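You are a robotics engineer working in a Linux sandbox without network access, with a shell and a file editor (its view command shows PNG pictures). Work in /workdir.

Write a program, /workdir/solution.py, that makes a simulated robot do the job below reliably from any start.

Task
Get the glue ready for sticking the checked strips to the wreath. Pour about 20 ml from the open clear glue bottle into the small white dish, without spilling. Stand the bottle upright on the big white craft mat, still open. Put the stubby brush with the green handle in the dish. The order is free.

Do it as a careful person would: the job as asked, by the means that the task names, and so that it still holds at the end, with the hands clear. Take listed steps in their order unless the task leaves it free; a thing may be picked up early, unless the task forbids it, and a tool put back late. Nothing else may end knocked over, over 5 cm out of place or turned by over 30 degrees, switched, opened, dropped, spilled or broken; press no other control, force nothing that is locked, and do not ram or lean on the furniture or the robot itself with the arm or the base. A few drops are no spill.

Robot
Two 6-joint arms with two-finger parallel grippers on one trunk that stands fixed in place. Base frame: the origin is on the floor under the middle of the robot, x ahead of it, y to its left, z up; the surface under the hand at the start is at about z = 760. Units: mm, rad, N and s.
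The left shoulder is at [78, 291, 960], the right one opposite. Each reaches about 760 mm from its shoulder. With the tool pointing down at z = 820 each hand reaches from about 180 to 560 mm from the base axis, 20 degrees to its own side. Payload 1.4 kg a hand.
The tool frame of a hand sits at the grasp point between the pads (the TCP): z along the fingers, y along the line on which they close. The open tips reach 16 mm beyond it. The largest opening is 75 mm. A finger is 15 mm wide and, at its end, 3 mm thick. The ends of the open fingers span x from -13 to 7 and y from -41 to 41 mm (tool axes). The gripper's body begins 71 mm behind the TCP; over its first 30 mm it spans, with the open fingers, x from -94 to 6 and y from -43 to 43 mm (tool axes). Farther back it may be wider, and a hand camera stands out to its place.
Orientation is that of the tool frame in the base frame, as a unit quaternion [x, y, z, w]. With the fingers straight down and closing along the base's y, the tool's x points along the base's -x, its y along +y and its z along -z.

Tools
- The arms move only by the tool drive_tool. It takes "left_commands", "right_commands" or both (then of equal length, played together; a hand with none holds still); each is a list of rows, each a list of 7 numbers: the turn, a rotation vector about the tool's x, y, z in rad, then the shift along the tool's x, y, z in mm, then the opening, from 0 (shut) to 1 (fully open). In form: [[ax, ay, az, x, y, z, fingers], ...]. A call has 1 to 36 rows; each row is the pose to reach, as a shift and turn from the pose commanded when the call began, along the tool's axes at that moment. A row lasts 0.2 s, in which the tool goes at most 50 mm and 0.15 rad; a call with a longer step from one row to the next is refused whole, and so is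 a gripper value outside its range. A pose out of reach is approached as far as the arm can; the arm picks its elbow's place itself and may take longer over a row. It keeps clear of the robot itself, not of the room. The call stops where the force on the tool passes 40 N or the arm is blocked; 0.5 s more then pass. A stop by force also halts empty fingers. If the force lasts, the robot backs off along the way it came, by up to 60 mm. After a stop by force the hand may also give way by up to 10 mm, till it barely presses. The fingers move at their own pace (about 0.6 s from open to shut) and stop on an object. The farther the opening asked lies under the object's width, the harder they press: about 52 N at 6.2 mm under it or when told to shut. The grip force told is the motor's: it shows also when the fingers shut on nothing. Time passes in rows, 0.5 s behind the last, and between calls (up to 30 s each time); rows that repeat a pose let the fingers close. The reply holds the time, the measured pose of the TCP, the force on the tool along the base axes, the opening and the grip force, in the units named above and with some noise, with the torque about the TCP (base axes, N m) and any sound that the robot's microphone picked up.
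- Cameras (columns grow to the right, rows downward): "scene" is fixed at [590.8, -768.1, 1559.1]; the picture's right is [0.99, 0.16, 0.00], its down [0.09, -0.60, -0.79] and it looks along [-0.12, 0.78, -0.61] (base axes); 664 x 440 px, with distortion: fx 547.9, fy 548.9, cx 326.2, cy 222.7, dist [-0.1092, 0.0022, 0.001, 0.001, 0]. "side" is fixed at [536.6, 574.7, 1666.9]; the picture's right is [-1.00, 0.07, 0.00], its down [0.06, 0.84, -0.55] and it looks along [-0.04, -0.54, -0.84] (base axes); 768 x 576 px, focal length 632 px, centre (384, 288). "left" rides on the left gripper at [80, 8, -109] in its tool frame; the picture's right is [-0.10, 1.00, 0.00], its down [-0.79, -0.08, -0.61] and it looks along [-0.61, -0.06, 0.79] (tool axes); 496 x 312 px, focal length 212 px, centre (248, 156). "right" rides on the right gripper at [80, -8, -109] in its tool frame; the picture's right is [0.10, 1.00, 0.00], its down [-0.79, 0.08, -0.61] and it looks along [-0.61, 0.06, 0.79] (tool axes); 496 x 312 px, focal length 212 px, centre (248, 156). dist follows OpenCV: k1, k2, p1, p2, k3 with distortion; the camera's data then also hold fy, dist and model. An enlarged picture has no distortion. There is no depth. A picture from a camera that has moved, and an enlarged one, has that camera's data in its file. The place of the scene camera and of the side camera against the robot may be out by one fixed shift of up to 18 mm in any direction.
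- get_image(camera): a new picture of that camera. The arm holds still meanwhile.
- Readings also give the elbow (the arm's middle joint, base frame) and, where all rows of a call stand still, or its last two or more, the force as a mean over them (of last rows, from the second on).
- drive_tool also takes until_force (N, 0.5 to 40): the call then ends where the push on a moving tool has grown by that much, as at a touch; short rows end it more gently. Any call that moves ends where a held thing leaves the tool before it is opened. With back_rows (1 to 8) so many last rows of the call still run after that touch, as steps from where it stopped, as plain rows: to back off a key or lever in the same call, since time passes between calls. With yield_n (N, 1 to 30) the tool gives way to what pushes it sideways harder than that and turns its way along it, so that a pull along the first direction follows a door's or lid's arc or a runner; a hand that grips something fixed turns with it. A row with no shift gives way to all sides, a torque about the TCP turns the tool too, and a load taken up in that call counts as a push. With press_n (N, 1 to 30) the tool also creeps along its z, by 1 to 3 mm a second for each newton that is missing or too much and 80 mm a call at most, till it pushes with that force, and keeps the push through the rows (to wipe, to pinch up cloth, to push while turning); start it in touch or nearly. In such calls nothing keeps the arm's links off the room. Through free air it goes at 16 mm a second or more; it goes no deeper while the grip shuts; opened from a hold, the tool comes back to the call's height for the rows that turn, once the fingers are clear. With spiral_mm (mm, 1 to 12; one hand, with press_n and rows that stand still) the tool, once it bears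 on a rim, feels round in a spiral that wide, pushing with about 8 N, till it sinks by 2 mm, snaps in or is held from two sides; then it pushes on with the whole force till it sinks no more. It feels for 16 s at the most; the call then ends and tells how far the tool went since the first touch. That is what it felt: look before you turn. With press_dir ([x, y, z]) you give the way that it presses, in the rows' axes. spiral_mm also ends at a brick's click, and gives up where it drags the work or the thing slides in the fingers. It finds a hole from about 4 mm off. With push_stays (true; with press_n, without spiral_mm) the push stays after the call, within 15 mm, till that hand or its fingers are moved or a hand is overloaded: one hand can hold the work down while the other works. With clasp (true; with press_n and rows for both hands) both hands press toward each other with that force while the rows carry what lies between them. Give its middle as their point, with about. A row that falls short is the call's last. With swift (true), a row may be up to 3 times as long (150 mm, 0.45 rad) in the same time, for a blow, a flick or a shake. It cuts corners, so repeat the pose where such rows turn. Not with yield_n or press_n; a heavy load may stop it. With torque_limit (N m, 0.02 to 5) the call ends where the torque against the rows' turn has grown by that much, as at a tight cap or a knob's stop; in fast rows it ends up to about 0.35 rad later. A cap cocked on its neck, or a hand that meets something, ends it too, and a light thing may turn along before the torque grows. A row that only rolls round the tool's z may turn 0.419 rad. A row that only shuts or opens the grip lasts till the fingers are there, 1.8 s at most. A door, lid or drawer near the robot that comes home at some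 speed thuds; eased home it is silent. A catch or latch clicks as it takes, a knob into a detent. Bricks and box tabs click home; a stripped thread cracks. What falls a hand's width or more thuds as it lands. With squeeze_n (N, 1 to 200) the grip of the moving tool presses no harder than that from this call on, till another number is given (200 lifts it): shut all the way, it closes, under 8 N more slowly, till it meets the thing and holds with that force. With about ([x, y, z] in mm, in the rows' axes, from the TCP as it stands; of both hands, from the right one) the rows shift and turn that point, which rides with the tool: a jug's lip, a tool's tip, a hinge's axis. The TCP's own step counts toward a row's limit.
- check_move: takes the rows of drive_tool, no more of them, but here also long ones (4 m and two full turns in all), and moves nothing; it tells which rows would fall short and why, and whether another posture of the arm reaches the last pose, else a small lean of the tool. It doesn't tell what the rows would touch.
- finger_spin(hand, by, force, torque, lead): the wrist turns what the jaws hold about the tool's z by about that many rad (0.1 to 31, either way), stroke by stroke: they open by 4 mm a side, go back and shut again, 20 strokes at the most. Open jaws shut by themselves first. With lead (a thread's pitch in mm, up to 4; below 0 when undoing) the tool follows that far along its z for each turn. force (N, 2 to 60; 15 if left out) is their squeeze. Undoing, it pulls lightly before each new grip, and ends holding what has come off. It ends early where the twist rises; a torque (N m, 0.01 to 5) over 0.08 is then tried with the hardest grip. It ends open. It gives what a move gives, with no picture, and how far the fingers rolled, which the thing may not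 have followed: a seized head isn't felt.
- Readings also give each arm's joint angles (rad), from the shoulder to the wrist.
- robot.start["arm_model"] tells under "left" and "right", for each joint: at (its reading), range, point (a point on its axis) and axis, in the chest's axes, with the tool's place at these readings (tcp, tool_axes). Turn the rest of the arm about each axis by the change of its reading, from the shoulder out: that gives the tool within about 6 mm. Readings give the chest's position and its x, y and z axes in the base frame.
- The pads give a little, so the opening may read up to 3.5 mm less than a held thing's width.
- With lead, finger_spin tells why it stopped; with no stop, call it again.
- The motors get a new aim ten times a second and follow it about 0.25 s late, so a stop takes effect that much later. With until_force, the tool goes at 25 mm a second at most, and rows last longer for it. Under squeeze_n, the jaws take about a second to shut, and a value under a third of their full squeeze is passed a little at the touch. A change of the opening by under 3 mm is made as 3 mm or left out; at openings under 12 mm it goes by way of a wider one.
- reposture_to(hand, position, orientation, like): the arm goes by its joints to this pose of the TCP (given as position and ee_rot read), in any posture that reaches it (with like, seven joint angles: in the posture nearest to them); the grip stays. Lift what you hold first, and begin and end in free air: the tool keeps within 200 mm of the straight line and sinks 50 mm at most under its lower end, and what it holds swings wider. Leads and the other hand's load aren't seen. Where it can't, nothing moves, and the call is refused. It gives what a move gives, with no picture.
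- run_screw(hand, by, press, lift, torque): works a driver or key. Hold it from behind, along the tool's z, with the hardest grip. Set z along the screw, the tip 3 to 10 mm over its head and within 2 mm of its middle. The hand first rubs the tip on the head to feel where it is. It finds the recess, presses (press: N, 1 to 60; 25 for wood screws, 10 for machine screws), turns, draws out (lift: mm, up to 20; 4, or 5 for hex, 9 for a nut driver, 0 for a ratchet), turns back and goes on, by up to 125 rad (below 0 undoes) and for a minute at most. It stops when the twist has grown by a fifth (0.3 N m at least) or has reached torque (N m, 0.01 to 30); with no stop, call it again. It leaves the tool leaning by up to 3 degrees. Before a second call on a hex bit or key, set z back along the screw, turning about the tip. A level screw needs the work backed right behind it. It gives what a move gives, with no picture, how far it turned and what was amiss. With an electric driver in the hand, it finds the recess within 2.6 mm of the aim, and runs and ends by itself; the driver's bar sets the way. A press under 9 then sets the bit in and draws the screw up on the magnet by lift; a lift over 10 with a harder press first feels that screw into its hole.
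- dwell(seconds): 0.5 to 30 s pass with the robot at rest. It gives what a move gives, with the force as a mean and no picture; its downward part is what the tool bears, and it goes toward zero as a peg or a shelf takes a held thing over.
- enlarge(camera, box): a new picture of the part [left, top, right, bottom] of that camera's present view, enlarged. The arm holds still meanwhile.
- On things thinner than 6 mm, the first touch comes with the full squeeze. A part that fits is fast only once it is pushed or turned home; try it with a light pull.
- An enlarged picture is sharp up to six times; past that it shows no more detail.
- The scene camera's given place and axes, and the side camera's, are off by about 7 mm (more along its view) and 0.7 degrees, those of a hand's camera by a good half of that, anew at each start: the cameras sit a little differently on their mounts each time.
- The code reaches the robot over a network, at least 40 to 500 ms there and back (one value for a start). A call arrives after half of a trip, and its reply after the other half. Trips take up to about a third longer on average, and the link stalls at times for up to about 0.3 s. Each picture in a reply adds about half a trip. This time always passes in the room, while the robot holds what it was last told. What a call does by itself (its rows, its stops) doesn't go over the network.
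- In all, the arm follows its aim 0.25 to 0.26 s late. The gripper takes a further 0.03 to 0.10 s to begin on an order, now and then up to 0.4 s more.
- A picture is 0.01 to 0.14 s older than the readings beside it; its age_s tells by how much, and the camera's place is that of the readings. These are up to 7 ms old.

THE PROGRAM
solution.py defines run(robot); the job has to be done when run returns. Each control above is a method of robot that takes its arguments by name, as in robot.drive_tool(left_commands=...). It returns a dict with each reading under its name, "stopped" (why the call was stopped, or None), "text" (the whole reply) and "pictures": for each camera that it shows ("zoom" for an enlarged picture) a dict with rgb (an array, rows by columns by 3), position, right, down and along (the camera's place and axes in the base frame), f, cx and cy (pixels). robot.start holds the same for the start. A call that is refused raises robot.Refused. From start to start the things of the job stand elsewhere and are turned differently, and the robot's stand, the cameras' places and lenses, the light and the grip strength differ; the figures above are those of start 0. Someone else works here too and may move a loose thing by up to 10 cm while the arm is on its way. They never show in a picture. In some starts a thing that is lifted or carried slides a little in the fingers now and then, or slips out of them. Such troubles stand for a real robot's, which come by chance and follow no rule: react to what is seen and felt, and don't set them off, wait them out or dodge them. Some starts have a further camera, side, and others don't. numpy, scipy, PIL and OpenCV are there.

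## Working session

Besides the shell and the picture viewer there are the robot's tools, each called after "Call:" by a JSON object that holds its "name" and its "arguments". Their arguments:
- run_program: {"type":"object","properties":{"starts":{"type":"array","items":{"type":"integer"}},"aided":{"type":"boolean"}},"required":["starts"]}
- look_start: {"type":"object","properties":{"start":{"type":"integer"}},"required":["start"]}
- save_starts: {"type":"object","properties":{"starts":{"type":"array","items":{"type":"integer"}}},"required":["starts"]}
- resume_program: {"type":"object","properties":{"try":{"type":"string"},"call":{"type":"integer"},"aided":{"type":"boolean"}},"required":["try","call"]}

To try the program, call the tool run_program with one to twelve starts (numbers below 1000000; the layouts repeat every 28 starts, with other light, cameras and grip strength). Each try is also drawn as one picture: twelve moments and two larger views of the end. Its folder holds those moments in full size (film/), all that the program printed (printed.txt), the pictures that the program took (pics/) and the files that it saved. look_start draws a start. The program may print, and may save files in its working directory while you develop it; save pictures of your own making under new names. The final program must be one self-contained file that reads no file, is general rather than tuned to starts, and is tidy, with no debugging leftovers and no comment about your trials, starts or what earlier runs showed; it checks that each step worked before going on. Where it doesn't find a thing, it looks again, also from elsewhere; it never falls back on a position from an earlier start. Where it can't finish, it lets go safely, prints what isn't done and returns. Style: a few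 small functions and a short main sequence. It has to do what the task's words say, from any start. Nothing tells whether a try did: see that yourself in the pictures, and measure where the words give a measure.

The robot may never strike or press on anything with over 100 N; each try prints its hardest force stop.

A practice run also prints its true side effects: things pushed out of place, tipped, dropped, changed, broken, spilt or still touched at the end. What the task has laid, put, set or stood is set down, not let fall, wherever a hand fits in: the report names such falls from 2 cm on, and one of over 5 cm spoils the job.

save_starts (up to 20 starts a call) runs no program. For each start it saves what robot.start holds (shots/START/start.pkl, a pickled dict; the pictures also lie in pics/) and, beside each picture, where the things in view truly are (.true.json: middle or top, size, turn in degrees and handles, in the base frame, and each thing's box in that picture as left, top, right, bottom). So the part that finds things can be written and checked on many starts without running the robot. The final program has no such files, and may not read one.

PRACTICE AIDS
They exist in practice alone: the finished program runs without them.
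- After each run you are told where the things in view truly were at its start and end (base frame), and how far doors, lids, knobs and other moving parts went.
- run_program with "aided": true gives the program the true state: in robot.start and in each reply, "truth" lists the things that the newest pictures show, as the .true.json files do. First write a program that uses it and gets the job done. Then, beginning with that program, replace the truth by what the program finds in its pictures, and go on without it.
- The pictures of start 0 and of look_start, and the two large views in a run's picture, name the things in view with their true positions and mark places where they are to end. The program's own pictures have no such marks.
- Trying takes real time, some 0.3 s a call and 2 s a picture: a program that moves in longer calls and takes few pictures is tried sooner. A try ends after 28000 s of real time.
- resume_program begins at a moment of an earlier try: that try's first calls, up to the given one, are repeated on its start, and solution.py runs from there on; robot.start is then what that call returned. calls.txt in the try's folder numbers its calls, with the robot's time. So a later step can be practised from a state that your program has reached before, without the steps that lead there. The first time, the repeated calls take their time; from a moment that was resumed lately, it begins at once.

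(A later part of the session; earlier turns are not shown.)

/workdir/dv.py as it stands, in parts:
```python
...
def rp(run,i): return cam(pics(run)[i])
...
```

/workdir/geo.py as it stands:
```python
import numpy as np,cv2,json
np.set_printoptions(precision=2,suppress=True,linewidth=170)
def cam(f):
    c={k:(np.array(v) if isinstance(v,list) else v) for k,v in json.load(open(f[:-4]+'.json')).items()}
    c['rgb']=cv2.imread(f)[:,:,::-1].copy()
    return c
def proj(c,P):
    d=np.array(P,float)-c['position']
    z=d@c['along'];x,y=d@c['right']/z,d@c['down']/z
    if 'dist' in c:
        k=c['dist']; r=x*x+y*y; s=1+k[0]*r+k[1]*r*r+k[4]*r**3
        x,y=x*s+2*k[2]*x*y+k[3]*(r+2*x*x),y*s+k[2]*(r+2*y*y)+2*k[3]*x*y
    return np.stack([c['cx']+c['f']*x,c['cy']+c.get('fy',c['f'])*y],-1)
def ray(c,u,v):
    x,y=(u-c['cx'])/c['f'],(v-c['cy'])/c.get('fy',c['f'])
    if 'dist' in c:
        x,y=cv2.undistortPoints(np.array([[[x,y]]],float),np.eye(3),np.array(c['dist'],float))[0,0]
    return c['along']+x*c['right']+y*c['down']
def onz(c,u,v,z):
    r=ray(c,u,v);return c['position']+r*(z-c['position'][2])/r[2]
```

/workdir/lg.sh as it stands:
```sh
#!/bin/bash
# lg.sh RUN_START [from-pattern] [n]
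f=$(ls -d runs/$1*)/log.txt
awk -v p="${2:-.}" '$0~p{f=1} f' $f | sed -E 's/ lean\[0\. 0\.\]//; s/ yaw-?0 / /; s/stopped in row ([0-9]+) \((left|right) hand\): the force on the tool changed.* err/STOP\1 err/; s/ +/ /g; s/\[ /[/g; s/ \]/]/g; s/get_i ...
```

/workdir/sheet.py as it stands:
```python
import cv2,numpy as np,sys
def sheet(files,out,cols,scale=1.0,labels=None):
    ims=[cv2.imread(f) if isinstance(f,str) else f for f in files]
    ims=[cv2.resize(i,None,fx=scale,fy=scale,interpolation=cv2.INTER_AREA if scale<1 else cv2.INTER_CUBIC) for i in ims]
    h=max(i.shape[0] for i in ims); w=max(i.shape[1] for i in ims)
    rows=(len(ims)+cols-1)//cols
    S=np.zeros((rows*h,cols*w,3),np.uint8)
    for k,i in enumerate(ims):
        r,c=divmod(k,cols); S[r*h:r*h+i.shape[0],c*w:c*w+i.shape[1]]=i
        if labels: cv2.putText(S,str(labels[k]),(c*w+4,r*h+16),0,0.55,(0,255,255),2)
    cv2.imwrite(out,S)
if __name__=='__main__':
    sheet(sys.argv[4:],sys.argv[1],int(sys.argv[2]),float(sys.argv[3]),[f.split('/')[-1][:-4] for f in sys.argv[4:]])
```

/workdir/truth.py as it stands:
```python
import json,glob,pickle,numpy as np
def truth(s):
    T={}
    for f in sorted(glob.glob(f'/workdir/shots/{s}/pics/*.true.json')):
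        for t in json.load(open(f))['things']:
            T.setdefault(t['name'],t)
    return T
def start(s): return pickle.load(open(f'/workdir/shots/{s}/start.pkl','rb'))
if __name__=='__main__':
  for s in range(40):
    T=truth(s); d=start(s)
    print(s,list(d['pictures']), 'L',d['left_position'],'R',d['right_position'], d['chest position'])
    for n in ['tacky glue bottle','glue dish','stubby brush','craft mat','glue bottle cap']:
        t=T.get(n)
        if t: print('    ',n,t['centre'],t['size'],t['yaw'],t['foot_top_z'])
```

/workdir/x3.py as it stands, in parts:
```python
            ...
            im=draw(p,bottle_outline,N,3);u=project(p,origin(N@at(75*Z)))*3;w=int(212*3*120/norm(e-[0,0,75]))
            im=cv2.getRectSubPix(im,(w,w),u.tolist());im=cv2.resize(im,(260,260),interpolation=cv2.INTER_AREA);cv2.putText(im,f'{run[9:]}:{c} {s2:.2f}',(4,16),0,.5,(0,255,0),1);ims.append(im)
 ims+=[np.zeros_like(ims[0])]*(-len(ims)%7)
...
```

Call:
{"name": "run_program", "arguments": {"starts": [9,18,21,10,24,27,14,26], "aided": true}}

```text
start 9: the program ran to its end; ended at 237 s after 92 calls; force stops 0; side effects: none; picture: runs/014_start9/film.png
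truly, at the start (base frame, mm): tacky glue bottle middle [429.0, 190.0, 818.0], turned 32.0 degrees; glue dish middle [211.0, 163.0, 775.0], turned 33.0 degrees; craft mat middle [446.0, 520.0, 761.0], turned -45.0 degrees; stubby brush middle [338.0, 49.0, 767.0], turned -70.0 degrees; near fabric edge middle [363.0, 564.0, 771.0], its own corners [[344.0, 560.0, 764.0], [445.0, 390.0, 763.0], [478.0, 414.0, 765.0], [372.0, 575.0, 772.0]], 67% lying open; fifth clamp jaw middle [137.0, 436.0, 765.0], turned to -0.0 degrees (shut 0.0, open 34.0); glue bottle cap middle [375.0, -21.0, 779.0], turned -45.0 degrees; spring clamp middle [133.0, 423.0, 765.0], turned -30.0 degrees; check fabric middle [411.0, 581.0, 774.0], its own corners [[373.0, 575.0, 772.0], [478.0, 415.0, 767.0], [521.0, 414.0, 771.0], [427.0, 590.0, 779.0]], 48% lying open; thread tangle middle [500.0, 494.0, 764.0]; far fabric edge middle [454.0, 584.0, 773.0], its own corners [[427.0, 590.0, 780.0], [522.0, 415.0, 772.0], [547.0, 432.0, 766.0], [462.0, 593.0, 763.0]], 47% lying open; spring clamp middle [101.0, 483.0, 765.0], turned 21.0 degrees; loose thread middle [522.0, 506.0, 763.0]; fourth clamp jaw middle [93.0, 494.0, 765.0], turned to -0.0 degrees (shut 0.0, open 34.0); spring clamp middle [58.0, 516.0, 765.0], turned 67.0 degrees; third clamp jaw middle [45.0, 518.0, 765.0], turned to -0.0 degrees (shut 0.0, open 34.0)
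truly, at the end (base frame, mm): tacky glue bottle middle [216.0, 587.0, 820.0], turned -143.0 degrees; glue dish middle [211.0, 163.0, 775.0], turned 33.0 degrees; craft mat middle [446.0, 520.0, 761.0], turned -45.0 degrees; stubby brush middle [202.0, 165.0, 785.0], turned -13.0 degrees; spring clamp middle [23.0, 559.0, 765.0], turned 33.0 degrees; second clamp jaw middle [13.0, 569.0, 765.0], turned to -0.0 degrees (shut 0.0, open 34.0); spring clamp middle [-13.0, 593.0, 765.0], turned 55.0 degrees; first clamp jaw middle [-26.0, 597.0, 765.0], turned to -0.0 degrees (shut 0.0, open 34.0); third clamp jaw middle [45.0, 518.0, 765.0], turned to -0.0 degrees (shut 0.0, open 34.0); spring clamp middle [58.0, 516.0, 765.0], turned 67.0 degrees; fourth clamp jaw middle [93.0, 494.0, 765.0], turned to -0.0 degrees (shut 0.0, open 34.0); spring clamp middle [101.0, 483.0, 765.0], turned 21.0 degrees; fifth clamp jaw middle [137.0, 436.0, 765.0], turned to -0.0 degrees (shut 0.0, open 34.0); spring clamp middle [133.0, 423.0, 765.0], turned -30.0 degrees; wire wreath ring middle [-71.0, 750.0, 767.0], turned -33.0 degrees; near fabric edge middle [363.0, 564.0, 771.0], its own corners [[344.0, 560.0, 764.0], [445.0, 390.0, 763.0], [478.0, 414.0, 765.0], [372.0, 575.0, 772.0]], 67% lying open
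truly, parts that move: fifth clamp jaw turns from 0 (shut) to 34 (open) degrees: -0 at the start, -0 to -0 on the way, -0 at the end; fourth clamp jaw turns from 0 (shut) to 34 (open) degrees: -0 at the start, -0 to -0 on the way, -0 at the end; third clamp jaw turns from 0 (shut) to 34 (open) degrees: -0 at the start, -0 to -0 on the way, -0 at the end; second clamp jaw turns from 0 (shut) to 34 (open) degrees: -0 at the start, -0 to -0 on the way, -0 at the end; first clamp jaw turns from 0 (shut) to 34 (open) degrees: -0 at the start, -0 to -0 on the way, -0 at the end; glue stick slides from 0 (shut) to 60 (open) mm: 0 at the start, 0 to 0 on the way, 0 at the end; glue gun trigger turns from 0 (shut) to 17 (open) degrees: -0 at the start, -0 to -0 on the way, -0 at the end; glue gun switch slides from 0 (shut) to 6 (open) mm: -0 at the start, -0 to -0 on the way, -0 at the end
The dish holds about 19.1 ml of glue.

start 18: the program ran to its end; ended at 2417 s after 667 calls; force stops 0; side effects: none; picture: runs/014_start18/film.png
truly, at the start (base frame, mm): tacky glue bottle middle [149.0, -473.0, 818.0], turned 161.0 degrees; glue dish middle [348.0, -180.0, 775.0], turned 140.0 degrees; craft mat middle [591.0, -517.0, 761.0], turned -135.0 degrees; stubby brush middle [221.0, -410.0, 767.0], turned -160.0 degrees; glue bottle cap middle [50.0, -445.0, 779.0], turned -135.0 degrees; spring clamp middle [494.0, -204.0, 765.0], turned -120.0 degrees; fifth clamp jaw middle [507.0, -208.0, 765.0], turned to -0.0 degrees (shut 0.0, open 34.0); spring clamp middle [554.0, -172.0, 765.0], turned -69.0 degrees; fourth clamp jaw middle [565.0, -164.0, 765.0], turned to -0.0 degrees (shut 0.0, open 34.0); glue stick middle [159.0, -652.0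, 774.0], slid to 0.0 (shut 0.0, open 60.0); clear ruler middle [337.0, -686.0, 763.0], turned -130.0 degrees; spring clamp middle [587.0, -129.0, 765.0], turned -23.0 degrees; near fabric edge middle [635.0, -433.0, 771.0], its own corners [[631.0, -415.0, 764.0], [461.0, -516.0, 763.0], [485.0, -548.0, 765.0], [646.0, -443.0, 772.0]], 67% lying open; third clamp jaw middle [588.0, -115.0, 765.0], turned to -0.0 degrees (shut 0.0, open 34.0); thread tangle middle [565.0, -571.0, 764.0]
truly, at the end (base frame, mm): tacky glue bottle middle [372.0, -600.0, 820.0], turned -160.0 degrees; glue dish middle [343.0, -187.0, 775.0], turned 140.0 degrees; craft mat middle [592.0, -519.0, 761.0], turned -135.0 degrees; stubby brush middle [349.0, -180.0, 785.0], turned -132.0 degrees; glue bottle cap middle [50.0, -445.0, 779.0], turned -135.0 degrees; glue stick middle [159.0, -652.0, 774.0], slid to 0.0 (shut 0.0, open 60.0); glue gun switch middle [140.0, -743.0, 789.0], slid to -0.0 (shut 0.0, open 6.0); glue gun middle [215.0, -756.0, 774.0], turned -39.0 degrees; glue gun trigger middle [205.0, -737.0, 774.0], turned to -0.0 degrees (shut 0.0, open 17.0); sponge middle [-152.0, -873.0, 776.0]; clear ruler middle [339.0, -689.0, 763.0], turned -129.0 degrees
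truly, parts that move: fifth clamp jaw turns from 0 (shut) to 34 (open) degrees: -0 at the start, -0 to -0 on the way, -0 at the end; fourth clamp jaw turns from 0 (shut) to 34 (open) degrees: -0 at the start, -0 to -0 on the way, -0 at the end; glue stick slides from 0 (shut) to 60 (open) mm: 0 at the start, 0 to 0 on the way, 0 at the end; third clamp jaw turns from 0 (shut) to 34 (open) degrees: -0 at the start, -0 to -0 on the way, -0 at the end; glue gun switch slides from 0 (shut) to 6 (open) mm: -0 at the start, -0 to -0 on the way, -0 at the end; glue gun trigger turns from 0 (shut) to 17 (open) degrees: -0 at the start, -0 to -0 on the way, -0 at the end; second clamp jaw turns from 0 (shut) to 34 (open) degrees: -0 at the start, -0 to -0 on the way, -0 at the end; first clamp jaw turns from 0 (shut) to 34 (open) degrees: -0 at the start, -0 to -0 on the way, -0 at the end
pour_glue: only 1 ml came out
pour_glue: only 0 ml came out
pour_glue: only 0 ml came out
pour_glue: only 0 ml came out
pour_glue: only 0 ml came out
Not done: pour glue
The dish holds about 0.0 ml of glue.

start 21: the program ran to its end; ended at 949 s after 373 calls; force stops 0; side effects: none; picture: runs/014_start21/film.png
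truly, at the start (base frame, mm): tacky glue bottle middle [146.0, -470.0, 818.0], turned 3.0 degrees; glue dish middle [378.0, -195.0, 775.0], turned 105.0 degrees; craft mat middle [591.0, -517.0, 761.0], turned -135.0 degrees; stubby brush middle [206.0, -252.0, 767.0], turned -81.0 degrees; glue stick middle [159.0, -652.0, 774.0], slid to 0.0 (shut 0.0, open 60.0); glue gun middle [215.0, -756.0, 774.0], turned -39.0 degrees; glue gun switch middle [140.0, -743.0, 789.0], slid to -0.0 (shut 0.0, open 6.0); glue gun trigger middle [204.0, -737.0, 774.0], turned to -0.0 degrees (shut 0.0, open 17.0); clear ruler middle [337.0, -686.0, 763.0], turned -130.0 degrees
truly, at the end (base frame, mm): tacky glue bottle middle [365.0, -572.0, 820.0], turned 27.0 degrees; glue dish middle [378.0, -195.0, 775.0], turned 105.0 degrees; craft mat middle [591.0, -517.0, 761.0], turned -135.0 degrees; stubby brush middle [206.0, -252.0, 767.0], turned -81.0 degrees; glue bottle cap middle [49.0, -445.0, 779.0], turned -135.0 degrees; glue stick middle [159.0, -652.0, 774.0], slid to 0.0 (shut 0.0, open 60.0); glue gun middle [215.0, -756.0, 774.0], turned -39.0 degrees; glue gun trigger middle [204.0, -737.0, 774.0], turned to -0.0 degrees (shut 0.0, open 17.0); clear ruler middle [337.0, -686.0, 763.0], turned -130.0 degrees
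truly, parts that move: glue stick slides from 0 (shut) to 60 (open) mm: 0 at the start, 0 to 0 on the way, 0 at the end; glue gun switch slides from 0 (shut) to 6 (open) mm: -0 at the start, -0 to -0 on the way, -0 at the end; glue gun trigger turns from 0 (shut) to 17 (open) degrees: -0 at the start, -0 to -0 on the way, -0 at the end; fifth clamp jaw turns from 0 (shut) to 34 (open) degrees: -0 at the start, -0 to -0 on the way, -0 at the end; fourth clamp jaw turns from 0 (shut) to 34 (open) degrees: -0 at the start, -0 to -0 on the way, -0 at the end; third clamp jaw turns from 0 (shut) to 34 (open) degrees: -0 at the start, -0 to -0 on the way, -0 at the end; second clamp jaw turns from 0 (shut) to 34 (open) degrees: -0 at the start, -0 to -0 on the way, -0 at the end; first clamp jaw turns from 0 (shut) to 34 (open) degrees: -0 at the start, -0 to -0 on the way, -0 at the end
pour_glue: the bottle left the fingers
pour_glue: the bottle left the fingers
pour_glue: only 0 ml came out
pour_glue: the bottle is not where it was seen
pour_glue: the bottle left the fingers
Not done: pour glue
stand_bottle: the bottle left the fingers
put_brush: the fingers missed the brush
put_brush: the fingers missed the brush
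put_brush: the right arm was held up
put_brush: the right arm was held up
put_brush: the fingers missed the brush
Not done: put brush
The dish holds about 0.0 ml of glue.

start 10: the program ran to its end; ended at 2554 s after 669 calls; force stops 0; side effects: none; picture: runs/014_start10/film.png
truly, at the start (base frame, mm): tacky glue bottle middle [431.0, -223.0, 818.0], turned -1.0 degrees; glue dish middle [412.0, -104.0, 775.0], turned 164.0 degrees; craft mat middle [683.0, 2.0, 761.0], turned -90.0 degrees; stubby brush middle [237.0, -176.0, 767.0], turned 150.0 degrees; glue bottle cap middle [250.0, -330.0, 779.0], turned -90.0 degrees; spring clamp middle [393.0, 155.0, 765.0], turned -75.0 degrees; fifth clamp jaw middle [405.0, 162.0, 765.0], turned to -0.0 degrees (shut 0.0, open 34.0); spring clamp middle [413.0, 220.0, 765.0], turned -24.0 degrees; glue stick middle [473.0, -398.0, 774.0], slid to 0.0 (shut 0.0, open 60.0); fourth clamp jaw middle [415.0, 233.0, 765.0], turned to -0.0 degrees (shut 0.0, open 34.0); spring clamp middle [406.0, 273.0, 765.0], turned 22.0 degrees; third clamp jaw middle [398.0, 284.0, 765.0], turned to -0.0 degrees (shut 0.0, open 34.0); glue gun middle [586.0, -432.0, 774.0], turned 6.0 degrees; glue gun switch middle [524.0, -477.0, 789.0], slid to -0.0 (shut 0.0, open 6.0); glue gun trigger middle [566.0, -427.0, 774.0], turned to -0.0 degrees (shut 0.0, open 17.0); spring clamp middle [412.0, 329.0, 765.0], turned -12.0 degrees
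truly, at the end (base frame, mm): tacky glue bottle middle [605.0, -186.0, 820.0], turned 57.0 degrees; glue dish middle [412.0, -104.0, 775.0], turned 164.0 degrees; craft mat middle [689.0, 3.0, 761.0], turned -89.0 degrees; stubby brush middle [183.0, -149.0, 767.0], turned 159.0 degrees; glue bottle cap middle [250.0, -330.0, 779.0], turned -90.0 degrees
truly, parts that move: fifth clamp jaw turns from 0 (shut) to 34 (open) degrees: -0 at the start, -0 to -0 on the way, -0 at the end; glue stick slides from 0 (shut) to 60 (open) mm: 0 at the start, 0 to 0 on the way, 0 at the end; fourth clamp jaw turns from 0 (shut) to 34 (open) degrees: -0 at the start, -0 to -0 on the way, -0 at the end; third clamp jaw turns from 0 (shut) to 34 (open) degrees: -0 at the start, -0 to -0 on the way, -0 at the end; glue gun switch slides from 0 (shut) to 6 (open) mm: -0 at the start, -0 to -0 on the way, -0 at the end; glue gun trigger turns from 0 (shut) to 17 (open) degrees: -0 at the start, -0 to -0 on the way, -0 at the end; first clamp jaw turns from 0 (shut) to 34 (open) degrees: -0 at the start, -0 to -0 on the way, -0 at the end; second clamp jaw turns from 0 (shut) to 34 (open) degrees: -0 at the start, -0 to -0 on the way, -0 at the end
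pour_glue: only 0 ml came out
pour_glue: only 2 ml came out
pour_glue: only 2 ml came out
pour_glue: only 1 ml came out
pour_glue: only 2 ml came out
Not done: pour glue
put_brush: the brush is not where it was seen
put_brush: the brush is not where it was seen
put_brush: the brush is not where it was seen
put_brush: the brush is not where it was seen
put_brush: the brush is not where it was seen
Not done: put brush
The dish holds about 1.7 ml of glue.

start 24: the program ran to its end; ended at 2429 s after 685 calls; force stops 0; side effects: none; picture: runs/014_start24/film.png
truly, at the start (base frame, mm): tacky glue bottle middle [387.0, 185.0, 818.0], turned 147.0 degrees; glue dish middle [223.0, 222.0, 775.0], turned 20.0 degrees; craft mat middle [446.0, 520.0, 761.0], turned -45.0 degrees; stubby brush middle [228.0, 15.0, 767.0], turned -15.0 degrees; spring clamp middle [133.0, 423.0, 765.0], turned -30.0 degrees; glue bottle cap middle [375.0, -21.0, 779.0], turned -45.0 degrees; fifth clamp jaw middle [137.0, 436.0, 765.0], turned to -0.0 degrees (shut 0.0, open 34.0); spring clamp middle [101.0, 483.0, 765.0], turned 21.0 degrees; fourth clamp jaw middle [93.0, 494.0, 765.0], turned to -0.0 degrees (shut 0.0, open 34.0); near fabric edge middle [363.0, 564.0, 771.0], its own corners [[344.0, 560.0, 764.0], [445.0, 390.0, 763.0], [478.0, 414.0, 765.0], [372.0, 575.0, 772.0]], 67% lying open; spring clamp middle [58.0, 516.0, 765.0], turned 67.0 degrees; thread tangle middle [500.0, 494.0, 764.0]; third clamp jaw middle [45.0, 518.0, 765.0], turned to -0.0 degrees (shut 0.0, open 34.0); check fabric middle [411.0, 581.0, 774.0], its own corners [[373.0, 575.0, 772.0], [478.0, 415.0, 767.0], [521.0, 414.0, 771.0], [427.0, 590.0, 779.0]], 48%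 lying open; loose thread middle [522.0, 506.0, 763.0]; far fabric edge middle [454.0, 584.0, 773.0], its own corners [[427.0, 590.0, 780.0], [522.0, 415.0, 772.0], [547.0, 432.0, 766.0], [462.0, 593.0, 763.0]], 47% lying open
truly, at the end (base frame, mm): tacky glue bottle middle [533.0, 315.0, 820.0], turned -170.0 degrees; glue dish middle [223.0, 222.0, 775.0], turned 20.0 degrees; craft mat middle [447.0, 520.0, 761.0], turned -45.0 degrees; stubby brush middle [153.0, 41.0, 767.0], turned -28.0 degrees; spring clamp middle [23.0, 559.0, 765.0], turned 33.0 degrees; second clamp jaw middle [13.0, 569.0, 765.0], turned to -0.0 degrees (shut 0.0, open 34.0); spring clamp middle [-13.0, 593.0, 765.0], turned 55.0 degrees; first clamp jaw middle [-26.0, 597.0, 765.0], turned to -0.0 degrees (shut 0.0, open 34.0); third clamp jaw middle [45.0, 518.0, 765.0], turned to -0.0 degrees (shut 0.0, open 34.0); spring clamp middle [58.0, 516.0, 765.0], turned 67.0 degrees; fourth clamp jaw middle [93.0, 494.0, 765.0], turned to -0.0 degrees (shut 0.0, open 34.0); spring clamp middle [101.0, 483.0, 765.0], turned 21.0 degrees; fifth clamp jaw middle [137.0, 436.0, 765.0], turned to -0.0 degrees (shut 0.0, open 34.0); spring clamp middle [133.0, 423.0, 765.0], turned -30.0 degrees; wire wreath ring middle [-71.0, 750.0, 767.0], turned -33.0 degrees; near fabric edge middle [364.0, 564.0, 771.0], its own corners [[345.0, 560.0, 764.0], [446.0, 390.0, 763.0], [479.0, 414.0, 765.0], [373.0, 575.0, 772.0]], 67% lying open
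truly, parts that move: fifth clamp jaw turns from 0 (shut) to 34 (open) degrees: -0 at the start, -0 to -0 on the way, -0 at the end; fourth clamp jaw turns from 0 (shut) to 34 (open) degrees: -0 at the start, -0 to -0 on the way, -0 at the end; third clamp jaw turns from 0 (shut) to 34 (open) degrees: -0 at the start, -0 to -0 on the way, -0 at the end; second clamp jaw turns from 0 (shut) to 34 (open) degrees: -0 at the start, -0 to -0 on the way, -0 at the end; first clamp jaw turns from 0 (shut) to 34 (open) degrees: -0 at the start, -0 to -0 on the way, -0 at the end; glue stick slides from 0 (shut) to 60 (open) mm: 0 at the start, 0 to 0 on the way, 0 at the end; glue gun trigger turns from 0 (shut) to 17 (open) degrees: -0 at the start, -0 to -0 on the way, -0 at the end; glue gun switch slides from 0 (shut) to 6 (open) mm: -0 at the start, -0 to -0 on the way, -0 at the end
pour_glue: only 1 ml came out
pour_glue: only 2 ml came out
pour_glue: only 2 ml came out
pour_glue: only 2 ml came out
pour_glue: only 2 ml came out
Not done: pour glue
put_brush: the brush is not where it was seen
put_brush: the brush is not where it was seen
put_brush: the brush is not where it was seen
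put_brush: the brush is not where it was seen
put_brush: the brush is not where it was seen
Not done: put brush
The dish holds about 1.7 ml of glue.

start 27: the program ran to its end; ended at 1974 s after 565 calls; force stops 0; side effects: none; picture: runs/014_start27/film.png
truly, at the start (base frame, mm): tacky glue bottle middle [377.0, 274.0, 818.0], turned -55.0 degrees; glue dish middle [240.0, 203.0, 775.0], turned 72.0 degrees; craft mat middle [517.0, 520.0, 761.0], turned -45.0 degrees; stubby brush middle [353.0, 21.0, 767.0], turned -144.0 degrees; spring clamp middle [204.0, 423.0, 765.0], turned -30.0 degrees; fifth clamp jaw middle [208.0, 436.0, 765.0], turned to -0.0 degrees (shut 0.0, open 34.0); glue bottle cap middle [445.0, -21.0, 779.0], turned -45.0 degrees; spring clamp middle [172.0, 483.0, 765.0], turned 21.0 degrees; fourth clamp jaw middle [164.0, 494.0, 765.0], turned to -0.0 degrees (shut 0.0, open 34.0); near fabric edge middle [433.0, 564.0, 771.0], its own corners [[415.0, 560.0, 764.0], [516.0, 390.0, 763.0], [548.0, 414.0, 765.0], [443.0, 575.0, 772.0]], 67% lying open; spring clamp middle [129.0, 516.0, 765.0], turned 67.0 degrees; third clamp jaw middle [116.0, 518.0, 765.0], turned to -0.0 degrees (shut 0.0, open 34.0); check fabric middle [482.0, 581.0, 774.0], its own corners [[443.0, 575.0, 772.0], [549.0, 415.0, 767.0], [591.0, 414.0, 771.0], [497.0, 590.0, 779.0]], 48% lying open; thread tangle middle [571.0, 494.0, 764.0]; far fabric edge middle [524.0, 584.0, 773.0], its own corners [[498.0, 590.0, 780.0], [593.0, 415.0, 772.0], [618.0, 432.0, 766.0], [533.0, 593.0, 763.0]], 47% lying open; spring clamp middle [94.0, 559.0, 765.0], turned 33.0 degrees
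truly, at the end (base frame, mm): tacky glue bottle middle [283.0, 596.0, 820.0], turned 158.0 degrees; glue dish middle [240.0, 203.0, 775.0], turned 72.0 degrees; craft mat middle [517.0, 522.0, 761.0], turned -45.0 degrees; stubby brush middle [232.0, 196.0, 785.0], turned 30.0 degrees; first clamp jaw middle [45.0, 597.0, 765.0], turned to -0.0 degrees (shut 0.0, open 34.0); spring clamp middle [57.0, 593.0, 765.0], turned 55.0 degrees; second clamp jaw middle [84.0, 569.0, 765.0], turned to -0.0 degrees (shut 0.0, open 34.0); spring clamp middle [94.0, 559.0, 765.0], turned 33.0 degrees; third clamp jaw middle [116.0, 518.0, 765.0], turned to -0.0 degrees (shut 0.0, open 34.0); spring clamp middle [129.0, 516.0, 765.0], turned 67.0 degrees; fourth clamp jaw middle [164.0, 494.0, 765.0], turned to -0.0 degrees (shut 0.0, open 34.0); spring clamp middle [172.0, 483.0, 765.0], turned 21.0 degrees; wire wreath ring middle [0.0, 750.0, 767.0], turned -33.0 degrees; spring clamp middle [204.0, 423.0, 765.0], turned -30.0 degrees; fifth clamp jaw middle [208.0, 436.0, 765.0], turned to -0.0 degrees (shut 0.0, open 34.0)
truly, parts that move: fifth clamp jaw turns from 0 (shut) to 34 (open) degrees: -0 at the start, -0 to -0 on the way, -0 at the end; fourth clamp jaw turns from 0 (shut) to 34 (open) degrees: -0 at the start, -0 to -0 on the way, -0 at the end; third clamp jaw turns from 0 (shut) to 34 (open) degrees: -0 at the start, -0 to -0 on the way, -0 at the end; first clamp jaw turns from 0 (shut) to 34 (open) degrees: -0 at the start, -0 to -0 on the way, -0 at the end; second clamp jaw turns from 0 (shut) to 34 (open) degrees: -0 at the start, -0 to -0 on the way, -0 at the end; glue stick slides from 0 (shut) to 60 (open) mm: 0 at the start, 0 to 0 on the way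, 0 at the end; glue gun trigger turns from 0 (shut) to 17 (open) degrees: -0 at the start, -0 to -0 on the way, -0 at the end; glue gun switch slides from 0 (shut) to 6 (open) mm: -0 at the start, -0 to -0 on the way, -0 at the end
pour_glue: only 3 ml came out
pour_glue: only 3 ml came out
pour_glue: only 3 ml came out
pour_glue: only 8 ml came out
pour_glue: the bottle left the fingers
Not done: pour glue
stand_bottle: the bottle left the fingers
The dish holds about 8.0 ml of glue.

start 14: the program ran to its end; ended at 738 s after 218 calls; force stops 0; side effects: tacky glue tipped; tacky glue is still touched; picture: runs/014_start14/film.png
truly, at the start (base frame, mm): tacky glue bottle middle [456.0, -138.0, 818.0], turned -109.0 degrees; glue dish middle [351.0, 66.0, 775.0], turned -166.0 degrees; craft mat middle [783.0, 102.0, 761.0], turned -90.0 degrees; stubby brush middle [393.0, -52.0, 767.0], turned 125.0 degrees; spring clamp middle [493.0, 255.0, 765.0], turned -75.0 degrees; fifth clamp jaw middle [505.0, 262.0, 765.0], turned to -0.0 degrees (shut 0.0, open 34.0); glue bottle cap middle [350.0, -230.0, 779.0], turned -90.0 degrees; spring clamp middle [513.0, 320.0, 765.0], turned -24.0 degrees; fourth clamp jaw middle [515.0, 333.0, 765.0], turned to -0.0 degrees (shut 0.0, open 34.0); spring clamp middle [506.0, 373.0, 765.0], turned 22.0 degrees; third clamp jaw middle [498.0, 384.0, 765.0], turned to -0.0 degrees (shut 0.0, open 34.0); sponge middle [510.0, -675.0, 776.0]; glue stick middle [573.0, -298.0, 774.0], slid to 0.0 (shut 0.0, open 60.0); spring clamp middle [512.0, 429.0, 765.0], turned -12.0 degrees; glue gun switch middle [624.0, -377.0, 789.0], slid to -0.0 (shut 0.0, open 6.0); second clamp jaw middle [512.0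, 443.0, 765.0], turned to -0.0 degrees (shut 0.0, open 34.0)
truly, at the end (base frame, mm): tacky glue bottle middle [308.0, 9.0, 840.0], turned -50.0 degrees; glue dish middle [351.0, 66.0, 775.0], turned -166.0 degrees; craft mat middle [783.0, 102.0, 761.0], turned -90.0 degrees; stubby brush middle [393.0, -52.0, 767.0], turned 125.0 degrees; glue bottle cap middle [350.0, -230.0, 779.0], turned -90.0 degrees; spring clamp middle [493.0, 255.0, 765.0], turned -75.0 degrees; fifth clamp jaw middle [505.0, 262.0, 765.0], turned to -0.0 degrees (shut 0.0, open 34.0); spring clamp middle [513.0, 320.0, 765.0], turned -24.0 degrees; fourth clamp jaw middle [515.0, 333.0, 765.0], turned to -0.0 degrees (shut 0.0, open 34.0); spring clamp middle [506.0, 373.0, 765.0], turned 22.0 degrees; third clamp jaw middle [498.0, 384.0, 765.0], turned to -0.0 degrees (shut 0.0, open 34.0); glue stick middle [573.0, -298.0, 774.0], slid to 0.0 (shut 0.0, open 60.0); spring clamp middle [512.0, 429.0, 765.0], turned -12.0 degrees
truly, parts that move: fifth clamp jaw turns from 0 (shut) to 34 (open) degrees: -0 at the start, -0 to -0 on the way, -0 at the end; fourth clamp jaw turns from 0 (shut) to 34 (open) degrees: -0 at the start, -0 to -0 on the way, -0 at the end; third clamp jaw turns from 0 (shut) to 34 (open) degrees: -0 at the start, -0 to -0 on the way, -0 at the end; glue stick slides from 0 (shut) to 60 (open) mm: 0 at the start, 0 to 0 on the way, 0 at the end; glue gun switch slides from 0 (shut) to 6 (open) mm: -0 at the start, -0 to -0 on the way, -0 at the end; second clamp jaw turns from 0 (shut) to 34 (open) degrees: -0 at the start, -0 to -0 on the way, -0 at the end; glue gun trigger turns from 0 (shut) to 17 (open) degrees: -0 at the start, -0 to -0 on the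 way, -0 at the end; first clamp jaw turns from 0 (shut) to 34 (open) degrees: -0 at the start, -0 to -0 on the way, -0 at the end
pour_glue: only 0 ml came out
pour_glue: the bottle is out of reach
solution.py:361: RuntimeWarning: Mean of empty slice
  return np.nanmean(white[:, way < -2]) - np.nanmedian(white[:, way > 17]), np.interp(shore, way, volumes)
  r = _umath_linalg.det(a, signature=signature)
Traceback (most recent call last):
  File "solution.py", line 1023, in run
    _run(spy)
    ~~~~^^^^^
  File "solution.py", line 951, in run
    if not attempt(bench, step):
           ~~~~~~~^^^^^^^^^^^^^
  File "solution.py", line 939, in attempt
    step(bench)
    ~~~~^^^^^^^
  File "solution.py", line 802, in pour_glue
    if not arm.play(tip_bottle(bench, arm, pour, dip)):
           ~~~~~~~~^^^^^^^^^^^^^^^^^^^^^^^^^^^^^^^^^^^
  File "solution.py", line 980, in _p
    try: return _play(s, poses, **kw)
                ~~~~~^^^^^^^^^^^^^^^^
  File "solution.py", line 405, in play
    rows = np.c_[Rotation.from_matrix(steps[:, :3, :3]).as_rotvec(), origin(steps), [self.opening / WIDE_OPEN] * len(steps)]
                 ~~~~~~~~~~~~~~~~~~~~^^^^^^^^^^^^^^^^^^
  File "scipy/spatial/transform/_rotation.pyx", line 1159, in scipy.spatial.transform._rotation.Rotation.from_matrix
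numpy.linalg.LinAlgError: SVD did not converge

start 26: the program ran to its end; ended at 2566 s after 700 calls; force stops 0; side effects: none; picture: runs/014_start26/film.png
truly, at the start (base frame, mm): tacky glue bottle middle [306.0, -24.0, 818.0], turned -105.0 degrees; glue dish middle [348.0, 143.0, 775.0], turned 91.0 degrees; craft mat middle [683.0, 102.0, 761.0], turned -90.0 degrees; stubby brush middle [220.0, -104.0, 767.0], turned 40.0 degrees; spring clamp middle [393.0, 255.0, 765.0], turned -75.0 degrees; fifth clamp jaw middle [405.0, 262.0, 765.0], turned to -0.0 degrees (shut 0.0, open 34.0); glue bottle cap middle [250.0, -230.0, 779.0], turned -90.0 degrees; spring clamp middle [413.0, 320.0, 765.0], turned -24.0 degrees; fourth clamp jaw middle [415.0, 333.0, 765.0], turned to -0.0 degrees (shut 0.0, open 34.0); spring clamp middle [406.0, 373.0, 765.0], turned 22.0 degrees; third clamp jaw middle [398.0, 384.0, 765.0], turned to -0.0 degrees (shut 0.0, open 34.0); spring clamp middle [412.0, 429.0, 765.0], turned -12.0 degrees; second clamp jaw middle [412.0, 443.0, 765.0], turned to -0.0 degrees (shut 0.0, open 34.0); glue stick middle [473.0, -298.0, 774.0], slid to 0.0 (shut 0.0, open 60.0); spring clamp middle [410.0, 478.0, 765.0], turned 10.0 degrees; first clamp jaw middle [404.0, 491.0, 765.0], turned to -0.0 degrees (shut 0.0, open 34.0)
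truly, at the end (base frame, mm): tacky glue bottle middle [580.0, 310.0, 820.0], turned 11.0 degrees; glue dish middle [348.0, 143.0, 775.0], turned 91.0 degrees; craft mat middle [683.0, 102.0, 761.0], turned -90.0 degrees; stubby brush middle [220.0, -104.0, 767.0], turned 40.0 degrees; glue bottle cap middle [250.0, -230.0, 779.0], turned -90.0 degrees
truly, parts that move: fifth clamp jaw turns from 0 (shut) to 34 (open) degrees: -0 at the start, -0 to -0 on the way, -0 at the end; fourth clamp jaw turns from 0 (shut) to 34 (open) degrees: -0 at the start, -0 to -0 on the way, -0 at the end; third clamp jaw turns from 0 (shut) to 34 (open) degrees: -0 at the start, -0 to -0 on the way, -0 at the end; second clamp jaw turns from 0 (shut) to 34 (open) degrees: -0 at the start, -0 to -0 on the way, -0 at the end; glue stick slides from 0 (shut) to 60 (open) mm: 0 at the start, 0 to 0 on the way, 0 at the end; first clamp jaw turns from 0 (shut) to 34 (open) degrees: -0 at the start, -0 to -0 on the way, -0 at the end; glue gun trigger turns from 0 (shut) to 17 (open) degrees: -0 at the start, -0 to -0 on the way, -0 at the end; glue gun switch slides from 0 (shut) to 6 (open) mm: -0 at the start, -0 to -0 on the way, -0 at the end
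pour_glue: only 2 ml came out
pour_glue: only 1 ml came out
pour_glue: only 5 ml came out
pour_glue: only 4 ml came out
pour_glue: only 2 ml came out
Not done: pour glue
put_brush: the brush is not where it was seen
put_brush: the brush is not where it was seen
put_brush: the brush is not where it was seen
put_brush: the brush is not where it was seen
put_brush: the brush is not where it was seen
Not done: put brush
The dish holds about 2.4 ml of glue.
```

```bash
cd /workdir && cat > pl.sh <<'E'
#!/bin/bash
# pl.sh RUN : compact pour log
for d in runs/$1*; do echo "== $d"; grep -E "^> (tip|measure|check_hold True)|^[a-z_]+: " $d/log.txt | sed -E 's/> tip \[[^]]*\] /T/; s/ x[0-9]+//; s/> measure_glue /=/; s/ ml$//; s/> check_hold True grip at /H/; s/ pitch /p/; s/\.[0-9]*( |\]|$)/\1/g' | tr '\n' ' ' | sed 's/ =/=/g' | cut -c1-${2:-700}; echo; done
E
chmod +x pl.sh; ./pl.sh 014 520
```

```text
== runs/014_start10
H[-2 1 68]p59 H[-0 3 70]p58=0 T76=0 H[0 3 70]p56 T76=0 H[-0 3 69]p58 T76=0 H[-0 3 70]p59 T76=0 H[-0 3 70]p59 T76=0 H[-0 3 69]p58 T76=0 H[-1 3 69]p59 T76=0 H[-0 3 69]p58 T76=0 H[-0 3 69]p58 T77=0 H[-0 3 70]p58 T77=0 H[-0 3 70]p59 T77=0 H[-0 3 69]p58 T77=0 H[-0 3 69]p58 T77=0 H[0 3 69]p58 T77=0 H[-0 3 69]p58 T77=0 H[-0 3 69]p57 T77=0 H[-0 2 71]p58 T77=0 H[-0 3 70]p58 T78=0 H[-0 3 69]p59 T78=0 H[-0 3 69]p58 T78=0 H[-0 3 69]p58 T78=0 H[-0 3 69]p59 T78=0 H[-0 3 69]p58 T78=0 H[-0 3 69]p58 T78=0 H[-0 3 69]p58 T78=0 H[-0 3

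== runs/014_start14
H[-1 4 69]p53 H[-3 5 66]p53=0 T76=0 H[-5 5 65]p55 T75=0 H[-4 5 66]p56 T75=0 H[-5 5 66]p56 T75=0 H[-4 5 65]p56 T76=0 H[-5 5 68]p58 T76=0 H[-4 5 69]p58 T76=0 H[-5 5 69]p60 T75=0 H[-5 6 69]p60 T75=0 H[-5 5 68]p60 T76=0 H[-5 6 69]p60 T76=0 H[-5 5 69]p60 T76=0 H[-5 5 69]p61 T76=0 H[-5 5 70]p61 T76=0 H[-5 5 70]p61 T76=0 H[-5 4 69]p64 T76=0 H[-5 5 69]p65 T76=0 H[-6 5 69]p69 T76=0 H[-6 5 69]p69 T77=0 H[-6 5 69]p69 T77=0 H[-6 5 70]p69 T77=0 H[-5 6 70]p67 T77=0 H[-6 5 70]p69 T77=0 H[-4 6 72]p67 T77=0 H[-5 4 70]p69 T77=0 H[-5

== runs/014_start18
H[-1 1 73]p87 H[-4 3 74]p87 H[-1 -3 65]p52 H[-1 -3 66]p53=0 T76=0 H[-0 -3 66]p54 T76=0 H[-1 -2 66]p53 T76=0 H[-0 -2 65]p53 T76=0 H[-0 -2 64]p53 T76=0 H[-0 -2 65]p53 T76=0 H[-1 -3 65]p53 T76=0 H[-0 -2 65]p53 T76=0 H[-0 -3 65]p53 T76=0 H[-0 -3 64]p53 T76=0 H[-0 -3 64]p53 T76=0 H[-0 -3 64]p53 T77=0 H[0 -2 63]p49 T77=0 H[-1 -2 63]p51 T77=0 H[-0 -2 64]p52 T77=0 H[-0 -3 64]p53 T77=0 H[-0 -3 64]p53 T77=0 H[-1 -3 65]p53 T77=0 H[-0 -3 66]p53 T77=0 H[-0 -2 64]p52 T77=0 H[-0 -2 64]p53 T77=0 H[-0 -3 65]p53 T78=0 H[-0 -3 64]p53

== runs/014_start21
H[4 2 72]p87 pour_glue: the bottle left the fingers H[-5 -2 62]p59 pour_glue: the bottle left the fingers H[0 -2 62]p58 H[-0 -2 62]p56=0 T76=0 H[-0 -2 63]p56 T76=0 H[-0 -2 62]p55 T76=0 H[-1 -2 62]p56 T76=0 H[-0 -2 62]p55 T76=0 H[0 -3 62]p55 T76=0 H[-0 -2 62]p56 T76=0 H[-0 -2 62]p56 T76=0 H[-0 -2 62]p56 T77=0 H[-0 -2 62]p56 T77=0 H[-0 -2 62]p56 T77=0 H[-0 -2 62]p56 T77=0 H[-0 -2 62]p56 T77=0 H[0 -2 63]p56 T77=0 H[-0 -2 63]p56 T77=0 H[-0 -3 64]p58 T77=0 H[-0 -2 63]p58 T77=0 H[0 -2 64]p62 T78=0 H[-1 -2 64]p63 T78=0 H[

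== runs/014_start24
H[3 0 68]p50 H[3 1 69]p50=0 T76=0 H[4 1 69]p52 T76=0 H[3 1 70]p50 T76=0 H[4 2 69]p52 T76=0 H[4 1 69]p53 T76=0 H[3 1 69]p52 T76=0 H[4 2 70]p52 T76=0 H[3 1 69]p53 T76=0 H[3 1 69]p53 T77=0 H[3 1 69]p54 T77=0 H[4 1 69]p53 T77=0 H[3 1 69]p54 T77=0 H[3 1 69]p54 T77=0 H[3 1 69]p54 T77=0 H[3 1 70]p55 T77=0 H[2 1 71]p57 T77=0 H[2 1 71]p57 T77=0 H[2 1 71]p58 T78=0 H[2 1 71]p57 T78=0 H[2 2 72]p57 T78=0 H[3 2 72]p57 T78=0 H[2 1 72]p57 T78=0 H[2 1 71]p58 T78=0 H[2 1 72]p58 T78=0 H[2 1 72]p58 T78=0 H[2 1 72]p58 T79=0 H[2 1 72]p5

== runs/014_start26
H[-6 -3 71]p45 H[-7 -4 70]p46=0 T76=0 H[-8 -4 71]p47 T76=0 H[-8 -4 70]p46 T76=0 H[-7 -3 71]p46 T76=0 H[-6 -3 70]p46 T76=0 H[-7 -4 70]p46 T76=0 H[-6 -4 70]p46 T76=0 H[-6 -3 69]p46 T76=0 H[-7 -4 70]p46 T77=0 H[-7 -4 70]p47 T77=0 H[-7 -4 70]p47 T77=0 H[-6 -4 69]p47 T77=0 H[-7 -5 70]p47 T77=0 H[-7 -4 70]p47 T77=0 H[-6 -5 70]p47 T77=0 H[-7 -4 69]p47 T77=0 H[-6 -4 70]p47 T77=0 H[-6 -5 70]p47 T78=0 H[-6 -4 70]p47 T78=0 H[-6 -4 70]p47 T78=0 H[-8 -6 70]p47 T78=0 H[-6 -4 69]p47 T78=0 H[-6 -4 70]p47 T78=0 H[-6 -4 70]p47 T78=0

== runs/014_start27
H[-0 -1 73]p43 H[-0 -2 72]p46=0 T76=0 H[-0 -2 73]p46 T76=0 H[0 -0 70]p47 T76=0 H[0 0 69]p46 T76=0 H[0 -0 70]p46 T76=0 H[0 -0 69]p46 T76=0 H[0 -0 69]p47 T76=0 H[1 -0 68]p47 T76=0 H[0 -0 69]p47 T77=0 H[1 0 68]p47 T77=0 H[0 -0 68]p47 T77=0 H[1 -0 68]p47 T77=0 H[1 0 69]p47 T77=0 H[0 0 68]p48 T77=0 H[1 1 67]p47 T77=0 H[0 -0 70]p50 T77=0 H[0 -0 70]p49 T77=0 H[0 -0 70]p49 T78=0 H[0 0 70]p49 T78=0 H[0 0 70]p49 T78=0 H[0 0 69]p51 T78=0 H[-0 0 68]p51 T78=0 H[0 0 68]p51 T78=0 H[0 0 67]p52 T78=0 H[0 0 67]p51 T78=0 H[0 -0 69]p5

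== runs/014_start9
H[-1 1 71]p52=0 T76=0 T79=0 T82=0 T85=3 T86=4 T89=4 T92=11 T92=15 T93=19 
```

```bash
cd /workdir && for s in 21 27; do echo == $s; grep -E -B7 -A0 "left the fingers" runs/014_start$s/log.txt | grep -vE "locate|offset|scene" | cut -c1-210; done; grep -E "get_image.*bottle\[" runs/014_start21/log.txt | grep -E "/[0-9]$" | cut -c1-60 | tr '\n' ';'; sed -n 15,17p runs/014_start21/calls.txt | cut -c1-300
```

```text
== 21
13 t31 r 7r [138 -493 830] F [1 1 2] w 75.0 err [-1 -1 0] 0.5d
14 t33 r 1r [138 -493 830] F [1 0 1] w 44.8 squee=25 err [0 0 0] 0.5d
15 get_image right bottle[145 -470 818]/3/0
> check_hold True grip at [4.3 2.6 72.7] pitch 87.3
16 t36 r 9r [138 -490 888] F [0 1 -2] w 44.8 err [0 3 -6] 0.7d
17 t39 r 24r [175 -515 921] F [-1 0 -2] w 33.0 stopped in row 11 (right hand): the held thing left the tool; the commanded pose is now the measured one err [-73 -6 -26] 56.5d
pour_glue: the bottle left the fingers
--
28 t62 r 7r [155 -503 823] F [0 0 2] w 75.0 err [-4 -1 -2] 0.8d
29 t63 r 1r [158 -502 822] F [0 -1 1] w 75.0 err [-1 0 -2] 0.7d
30 t65 r 1r [159 -501 822] F [-1 0 0] w 44.8 squee=25 err [1 0 0] 0.3d
31 get_image right bottle[173 -480 818]/39/1
> check_hold True grip at [-5. -2. 62.7] pitch 59.0
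32 t68 r 9r [160 -500 882] F [-1 1 -2] w 32.4 stopped in row 9 (right hand): the held thing left the tool; the commanded pose is now the measured one err [1 2 -6] 0.6d
pour_glue: the bottle left the fingers
--
187 t604 r 1r [173 -491 895] F [1 1 1] w 74.8 err [-1 0 0] 1.9d
188 t606 r 7r [173 -493 830] F [0 0 2] w 74.8 err [-1 -2 0] 1.9d
189 t608 r 1r [172 -493 829] F [2 -2 1] w 44.8 squee=25 err [-1 0 -1] 1.7d
190 get_image right bottle[173 -474 818]/41/0
> check_hold True grip at [4.3 3.2 73.] pitch 86.9
191 t612 r 9r [171 -490 884] F [0 -1 0] w 20.8 stopped in row 9 (right hand): the held thing left the tool; the commanded pose is now the measured one err [-1 3 -10] 1.8d
pour_glue: the bottle left the fingers
--
204 t636 r 7r [165 -496 831] F [1 2 2] w 74.8 err [-2 -2 1] 0.5d
205 t638 r 1r [165 -495 829] F [1 -1 1] w 44.8 squee=25 err [0 1 -3] 0.3d
206 get_image right bottle[169 -472 818]/40/0
> check_hold True grip at [-7.7 1.2 79.6] pitch 71.4
207 t641 r 9r [164 -492 889] F [1 0 -5] w 42.6 err [-2 4 -5] 1.0d
208 t644 r 17r [216 -537 917] F [-1 3 -1] w 15.0 stopped in row 5 (right hand): the held thing left the tool; the commanded pose is now the measured one err [-144 53 17] 51.1d
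stand_bottle: the bottle left the fingers
== 27
480 t1788 l 1r [413 182 818] F [2 1 2] w 74.7 err [-1 0 -2] 0.9d
481 t1790 l 1r [412 181 818] F [-2 2 1] w 45.3 squee=25 err [-1 -1 0] 0.8d
482 get_image left bottle[405 182 819]/-45/4
> check_hold True grip at [-0.8 -0.4 67.7] pitch 60.1
483 t1794 l 9r [407 181 873] F [1 0 -3] w 44.8 err [-4 0 -10] 2.0d
484 t1796 l 24r [390 164 891] F [-1 0 -2] w 25.7 stopped in row 6 (left hand): the held thing left the tool; the commanded pose is now the measured one err [89 7 -8] 76.5d
pour_glue: the bottle left the fingers
--
497 t1825 l 7r [418 170 830] F [0 0 2] w 74.7 err [5 2 3] 1.2d
498 t1826 l 1r [412 168 825] F [1 1 0] w 74.7 err [-1 0 -2] 0.9d
499 t1828 l 1r [412 167 825] F [1 1 3] w 44.7 squee=25 err [0 0 0] 0.7d
500 get_image left bottle[405 170 820]/-48/5
> check_hold True grip at [-0.9 -0.2 75.8] pitch 53.7
501 t1833 l 9r [409 167 884] F [0 1 0] w 20.4 stopped in row 9 (left hand): the held thing left the tool; the commanded pose is now the measured one err [-3 0 -6] 0.8d
stand_bottle: the bottle left the fingers
15 get_image right bottle[145 -470 818]/3/0;20 get_image scene bottle[173 -480 818]/39/0;31 get_image right bottle[173 -480 818]/39/1;36 get_image scene bottle[171 -477 818]/33/0;146 get_image scene bottle[177 -471 818]/41/0;190 get_image right bottle[173 -474 818]/41/0;195 get_image scene bottle[169 -472 818]/41/0;206 get_image right bottle[169 -472 818]/40/0;212 get_image scene bottle[187 -496 818]/40/0;224 get_image right bottle[185 -498 818]/40/0;227 get_image right bottle[371 -582 883]/26/2;234 get_image right bottle[365 -572 820]/27/0;15 33.3 s get_image
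16 36.5 s drive_tool
17 39.3 s drive_tool
```

```bash
cd /workdir && for s in 10 24 26; do echo == $s; ./lg.sh 014_start$s "find_brush" 400 | grep -E "find_brush|brush\[|put_brush|hover|left$|right$|STOP|LIMIT" | cut -c1-90 | head -22; done
```

```text
== 10
> find_brush 0.86 [256.5 -186.9 760.] yaw150
> find_brush 1.01 [261.9 -193. 760.] yaw150
612 right
> find_brush 0.92 [262.7 -177.2 766.] yaw147
> hover brush right 75 [0 0 85 180] ease [64.4 57.1 14.]
614 right brush[183 -149 767]/159/0
> find_brush 0.00 None
put_brush: the brush is not where it was seen
> find_brush 0.90 [203.3 -157.5 760.] yaw158
> find_brush 0.97 [208.4 -163.7 760.] yaw155
620 right
> find_brush 0.13 [208.1 -143. 766.] yaw143
put_brush: the brush is not where it was seen
> find_brush 0.89 [203.6 -157.4 760.] yaw160
> find_brush 0.97 [208.6 -163.4 760.] yaw156
625 right
> find_brush 0.15 [208.5 -143.4 766.] yaw145
put_brush: the brush is not where it was seen
> find_brush 0.91 [203.5 -157.5 760.] yaw159
> find_brush 0.96 [208.4 -163.5 760.] yaw157
630 left
> find_brush 0.00 None
== 24
> find_brush 1.00 [205.4 13.1 760.] yaw-17
612 left
> find_brush 0.90 [207.6 38.7 766.] yaw-14
> hover brush left 74 [0 0 85 0] ease [46.5 18.2 8.3]
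614 left brush[195 28 767]/-16/0
> find_brush 0.00 None
put_brush: the brush is not where it was seen
617 scene brush[153 41 767]/-28/0
> find_brush 0.00 None
> find_brush 0.99 [149.6 38.1 760.] yaw-33
622 left
> find_brush 0.00 None
put_brush: the brush is not where it was seen
> find_brush 0.00 None
> find_brush 0.99 [149.5 38.1 760.] yaw-32
631 left
> find_brush 0.00 None
put_brush: the brush is not where it was seen
> find_brush 0.00 None
> find_brush 0.99 [149.6 38.5 760.] yaw-33
638 left
> find_brush 0.00 None
== 26
> find_brush 0.94 [227.2 -113.8 760.] yaw39
599 right
> find_brush 0.91 [213.4 -110.5 766.] yaw37
> hover brush right 74 [0 0 85 0] ease [44.4 12.9 8.3]
601 right
> find_brush 0.89 [213.3 -110.4 766.] yaw38
603 t2290 r 17r [208 -115 778] F [0 0 0] w 49.8 until=6 STOP11 err [1 0 30] 1.0d
604 t2291 r 12r [208 -115 778] F [1 0 1] w 49.8 until=9 STOP3 err [0 0 45] 0.9d
606 right
> find_brush 0.00 None
put_brush: the brush is not where it was seen
> find_brush 0.95 [227. -113.9 760.] yaw39
613 right
> find_brush 0.92 [212.4 -109.6 766.] yaw37
> hover brush right 74 [0 0 85 0] ease [43.8 11.9 8.3]
615 right
> find_brush 0.87 [213.5 -110.8 766.] yaw39
617 t2324 r 17r [207 -115 778] F [1 2 1] w 49.8 until=6 STOP12 err [0 0 31] 1.1d
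618 t2326 r 12r [206 -116 778] F [-1 0 0] w 49.8 until=9 STOP3 err [-1 -2 45] 0.9d
620 right
> find_brush 0.00 None
put_brush: the brush is not where it was seen
```

```bash
cd /workdir && ./lg.sh 014_start21 "find_brush" 400 | grep -E "find_brush|brush\[|put_brush|hover|STOP|LIMIT|squee" | cut -c1-200 | head -11; python - <<'E'
from dv import *
ims=[]
for run,c in ('014_start10',614),('014_start10',620),('014_start26',601),('014_start26',606),('014_start24',614),('014_start24',622):
    im=rp(run,c)['rgb'][...,::-1].copy();im=cv2.convertScaleAbs(im,alpha=1.4);cv2.putText(im,f'{run[9:]}:{c}',(4,16),0,.5,(0,255,0),1);ims.append(im)
cv2.imwrite('v/a.png',np.vstack([np.hstack(ims[:3]),np.hstack(ims[3:])]))
E
```

```text
> find_brush 0.93 [197.1 -244.8 760.] yaw-79
> find_brush 0.91 [209.1 -234.3 766.] yaw-85
> hover brush right 126 [20 0 100 0] ease [38.7 3.6 2.3]
> find_brush 0.87 [203.4 -232. 766.] yaw-85
242 t709 r 2r [205 -227 821] F [-1 -1 1] w 51.0 right LIMIT: row 2 (row 2: the arm would meet the robot's body; short by 8.0 mm and 0.0 rad) err [2 1 9] 0.6d
243 t710 r 1r [205 -227 821] F [-1 0 1] w 51.0 right LIMIT: row 1 (row 1: the arm would meet the robot's body; short by 9.0 mm and 0.0 rad) err [2 1 9] 0.6d
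244 t710 r 1r [205 -227 821] F [-1 0 2] w 51.0 right LIMIT: row 1 (row 1: the arm would meet the robot's body; short by 9.0 mm and 0.0 rad) err [2 1 9] 0.6d
245 t711 r 1r [205 -227 821] F [-1 -1 1] w 51.0 right LIMIT: row 1 (row 1: the arm would meet the robot's body; short by 9.0 mm and 0.0 rad) err [2 1 9] 0.6d
246 t712 r 17r [205 -227 821] F [0 -1 2] w 51.0 until=6 right LIMIT: row 1 (row 1: the arm would meet the robot's body; short by 3.0 mm and 0.0 rad) err [0 0 65] 0.6d
247 t713 r 17r [205 -227 821] F [-1 -1 2] w 51.0 until=9 right LIMIT: row 1 (row 1: the arm would meet the robot's body; short by 4.0 mm and 0.0 rad) err [0 0 65] 0.6d
248 t714 r 17r [205 -227 821] F [0 0 1] w 51.0 until=9 right LIMIT: row 1 (row 1: the arm would meet the robot's body; short by 5.0 mm and 0.0 rad) err [0 0 65] 0.6d
```

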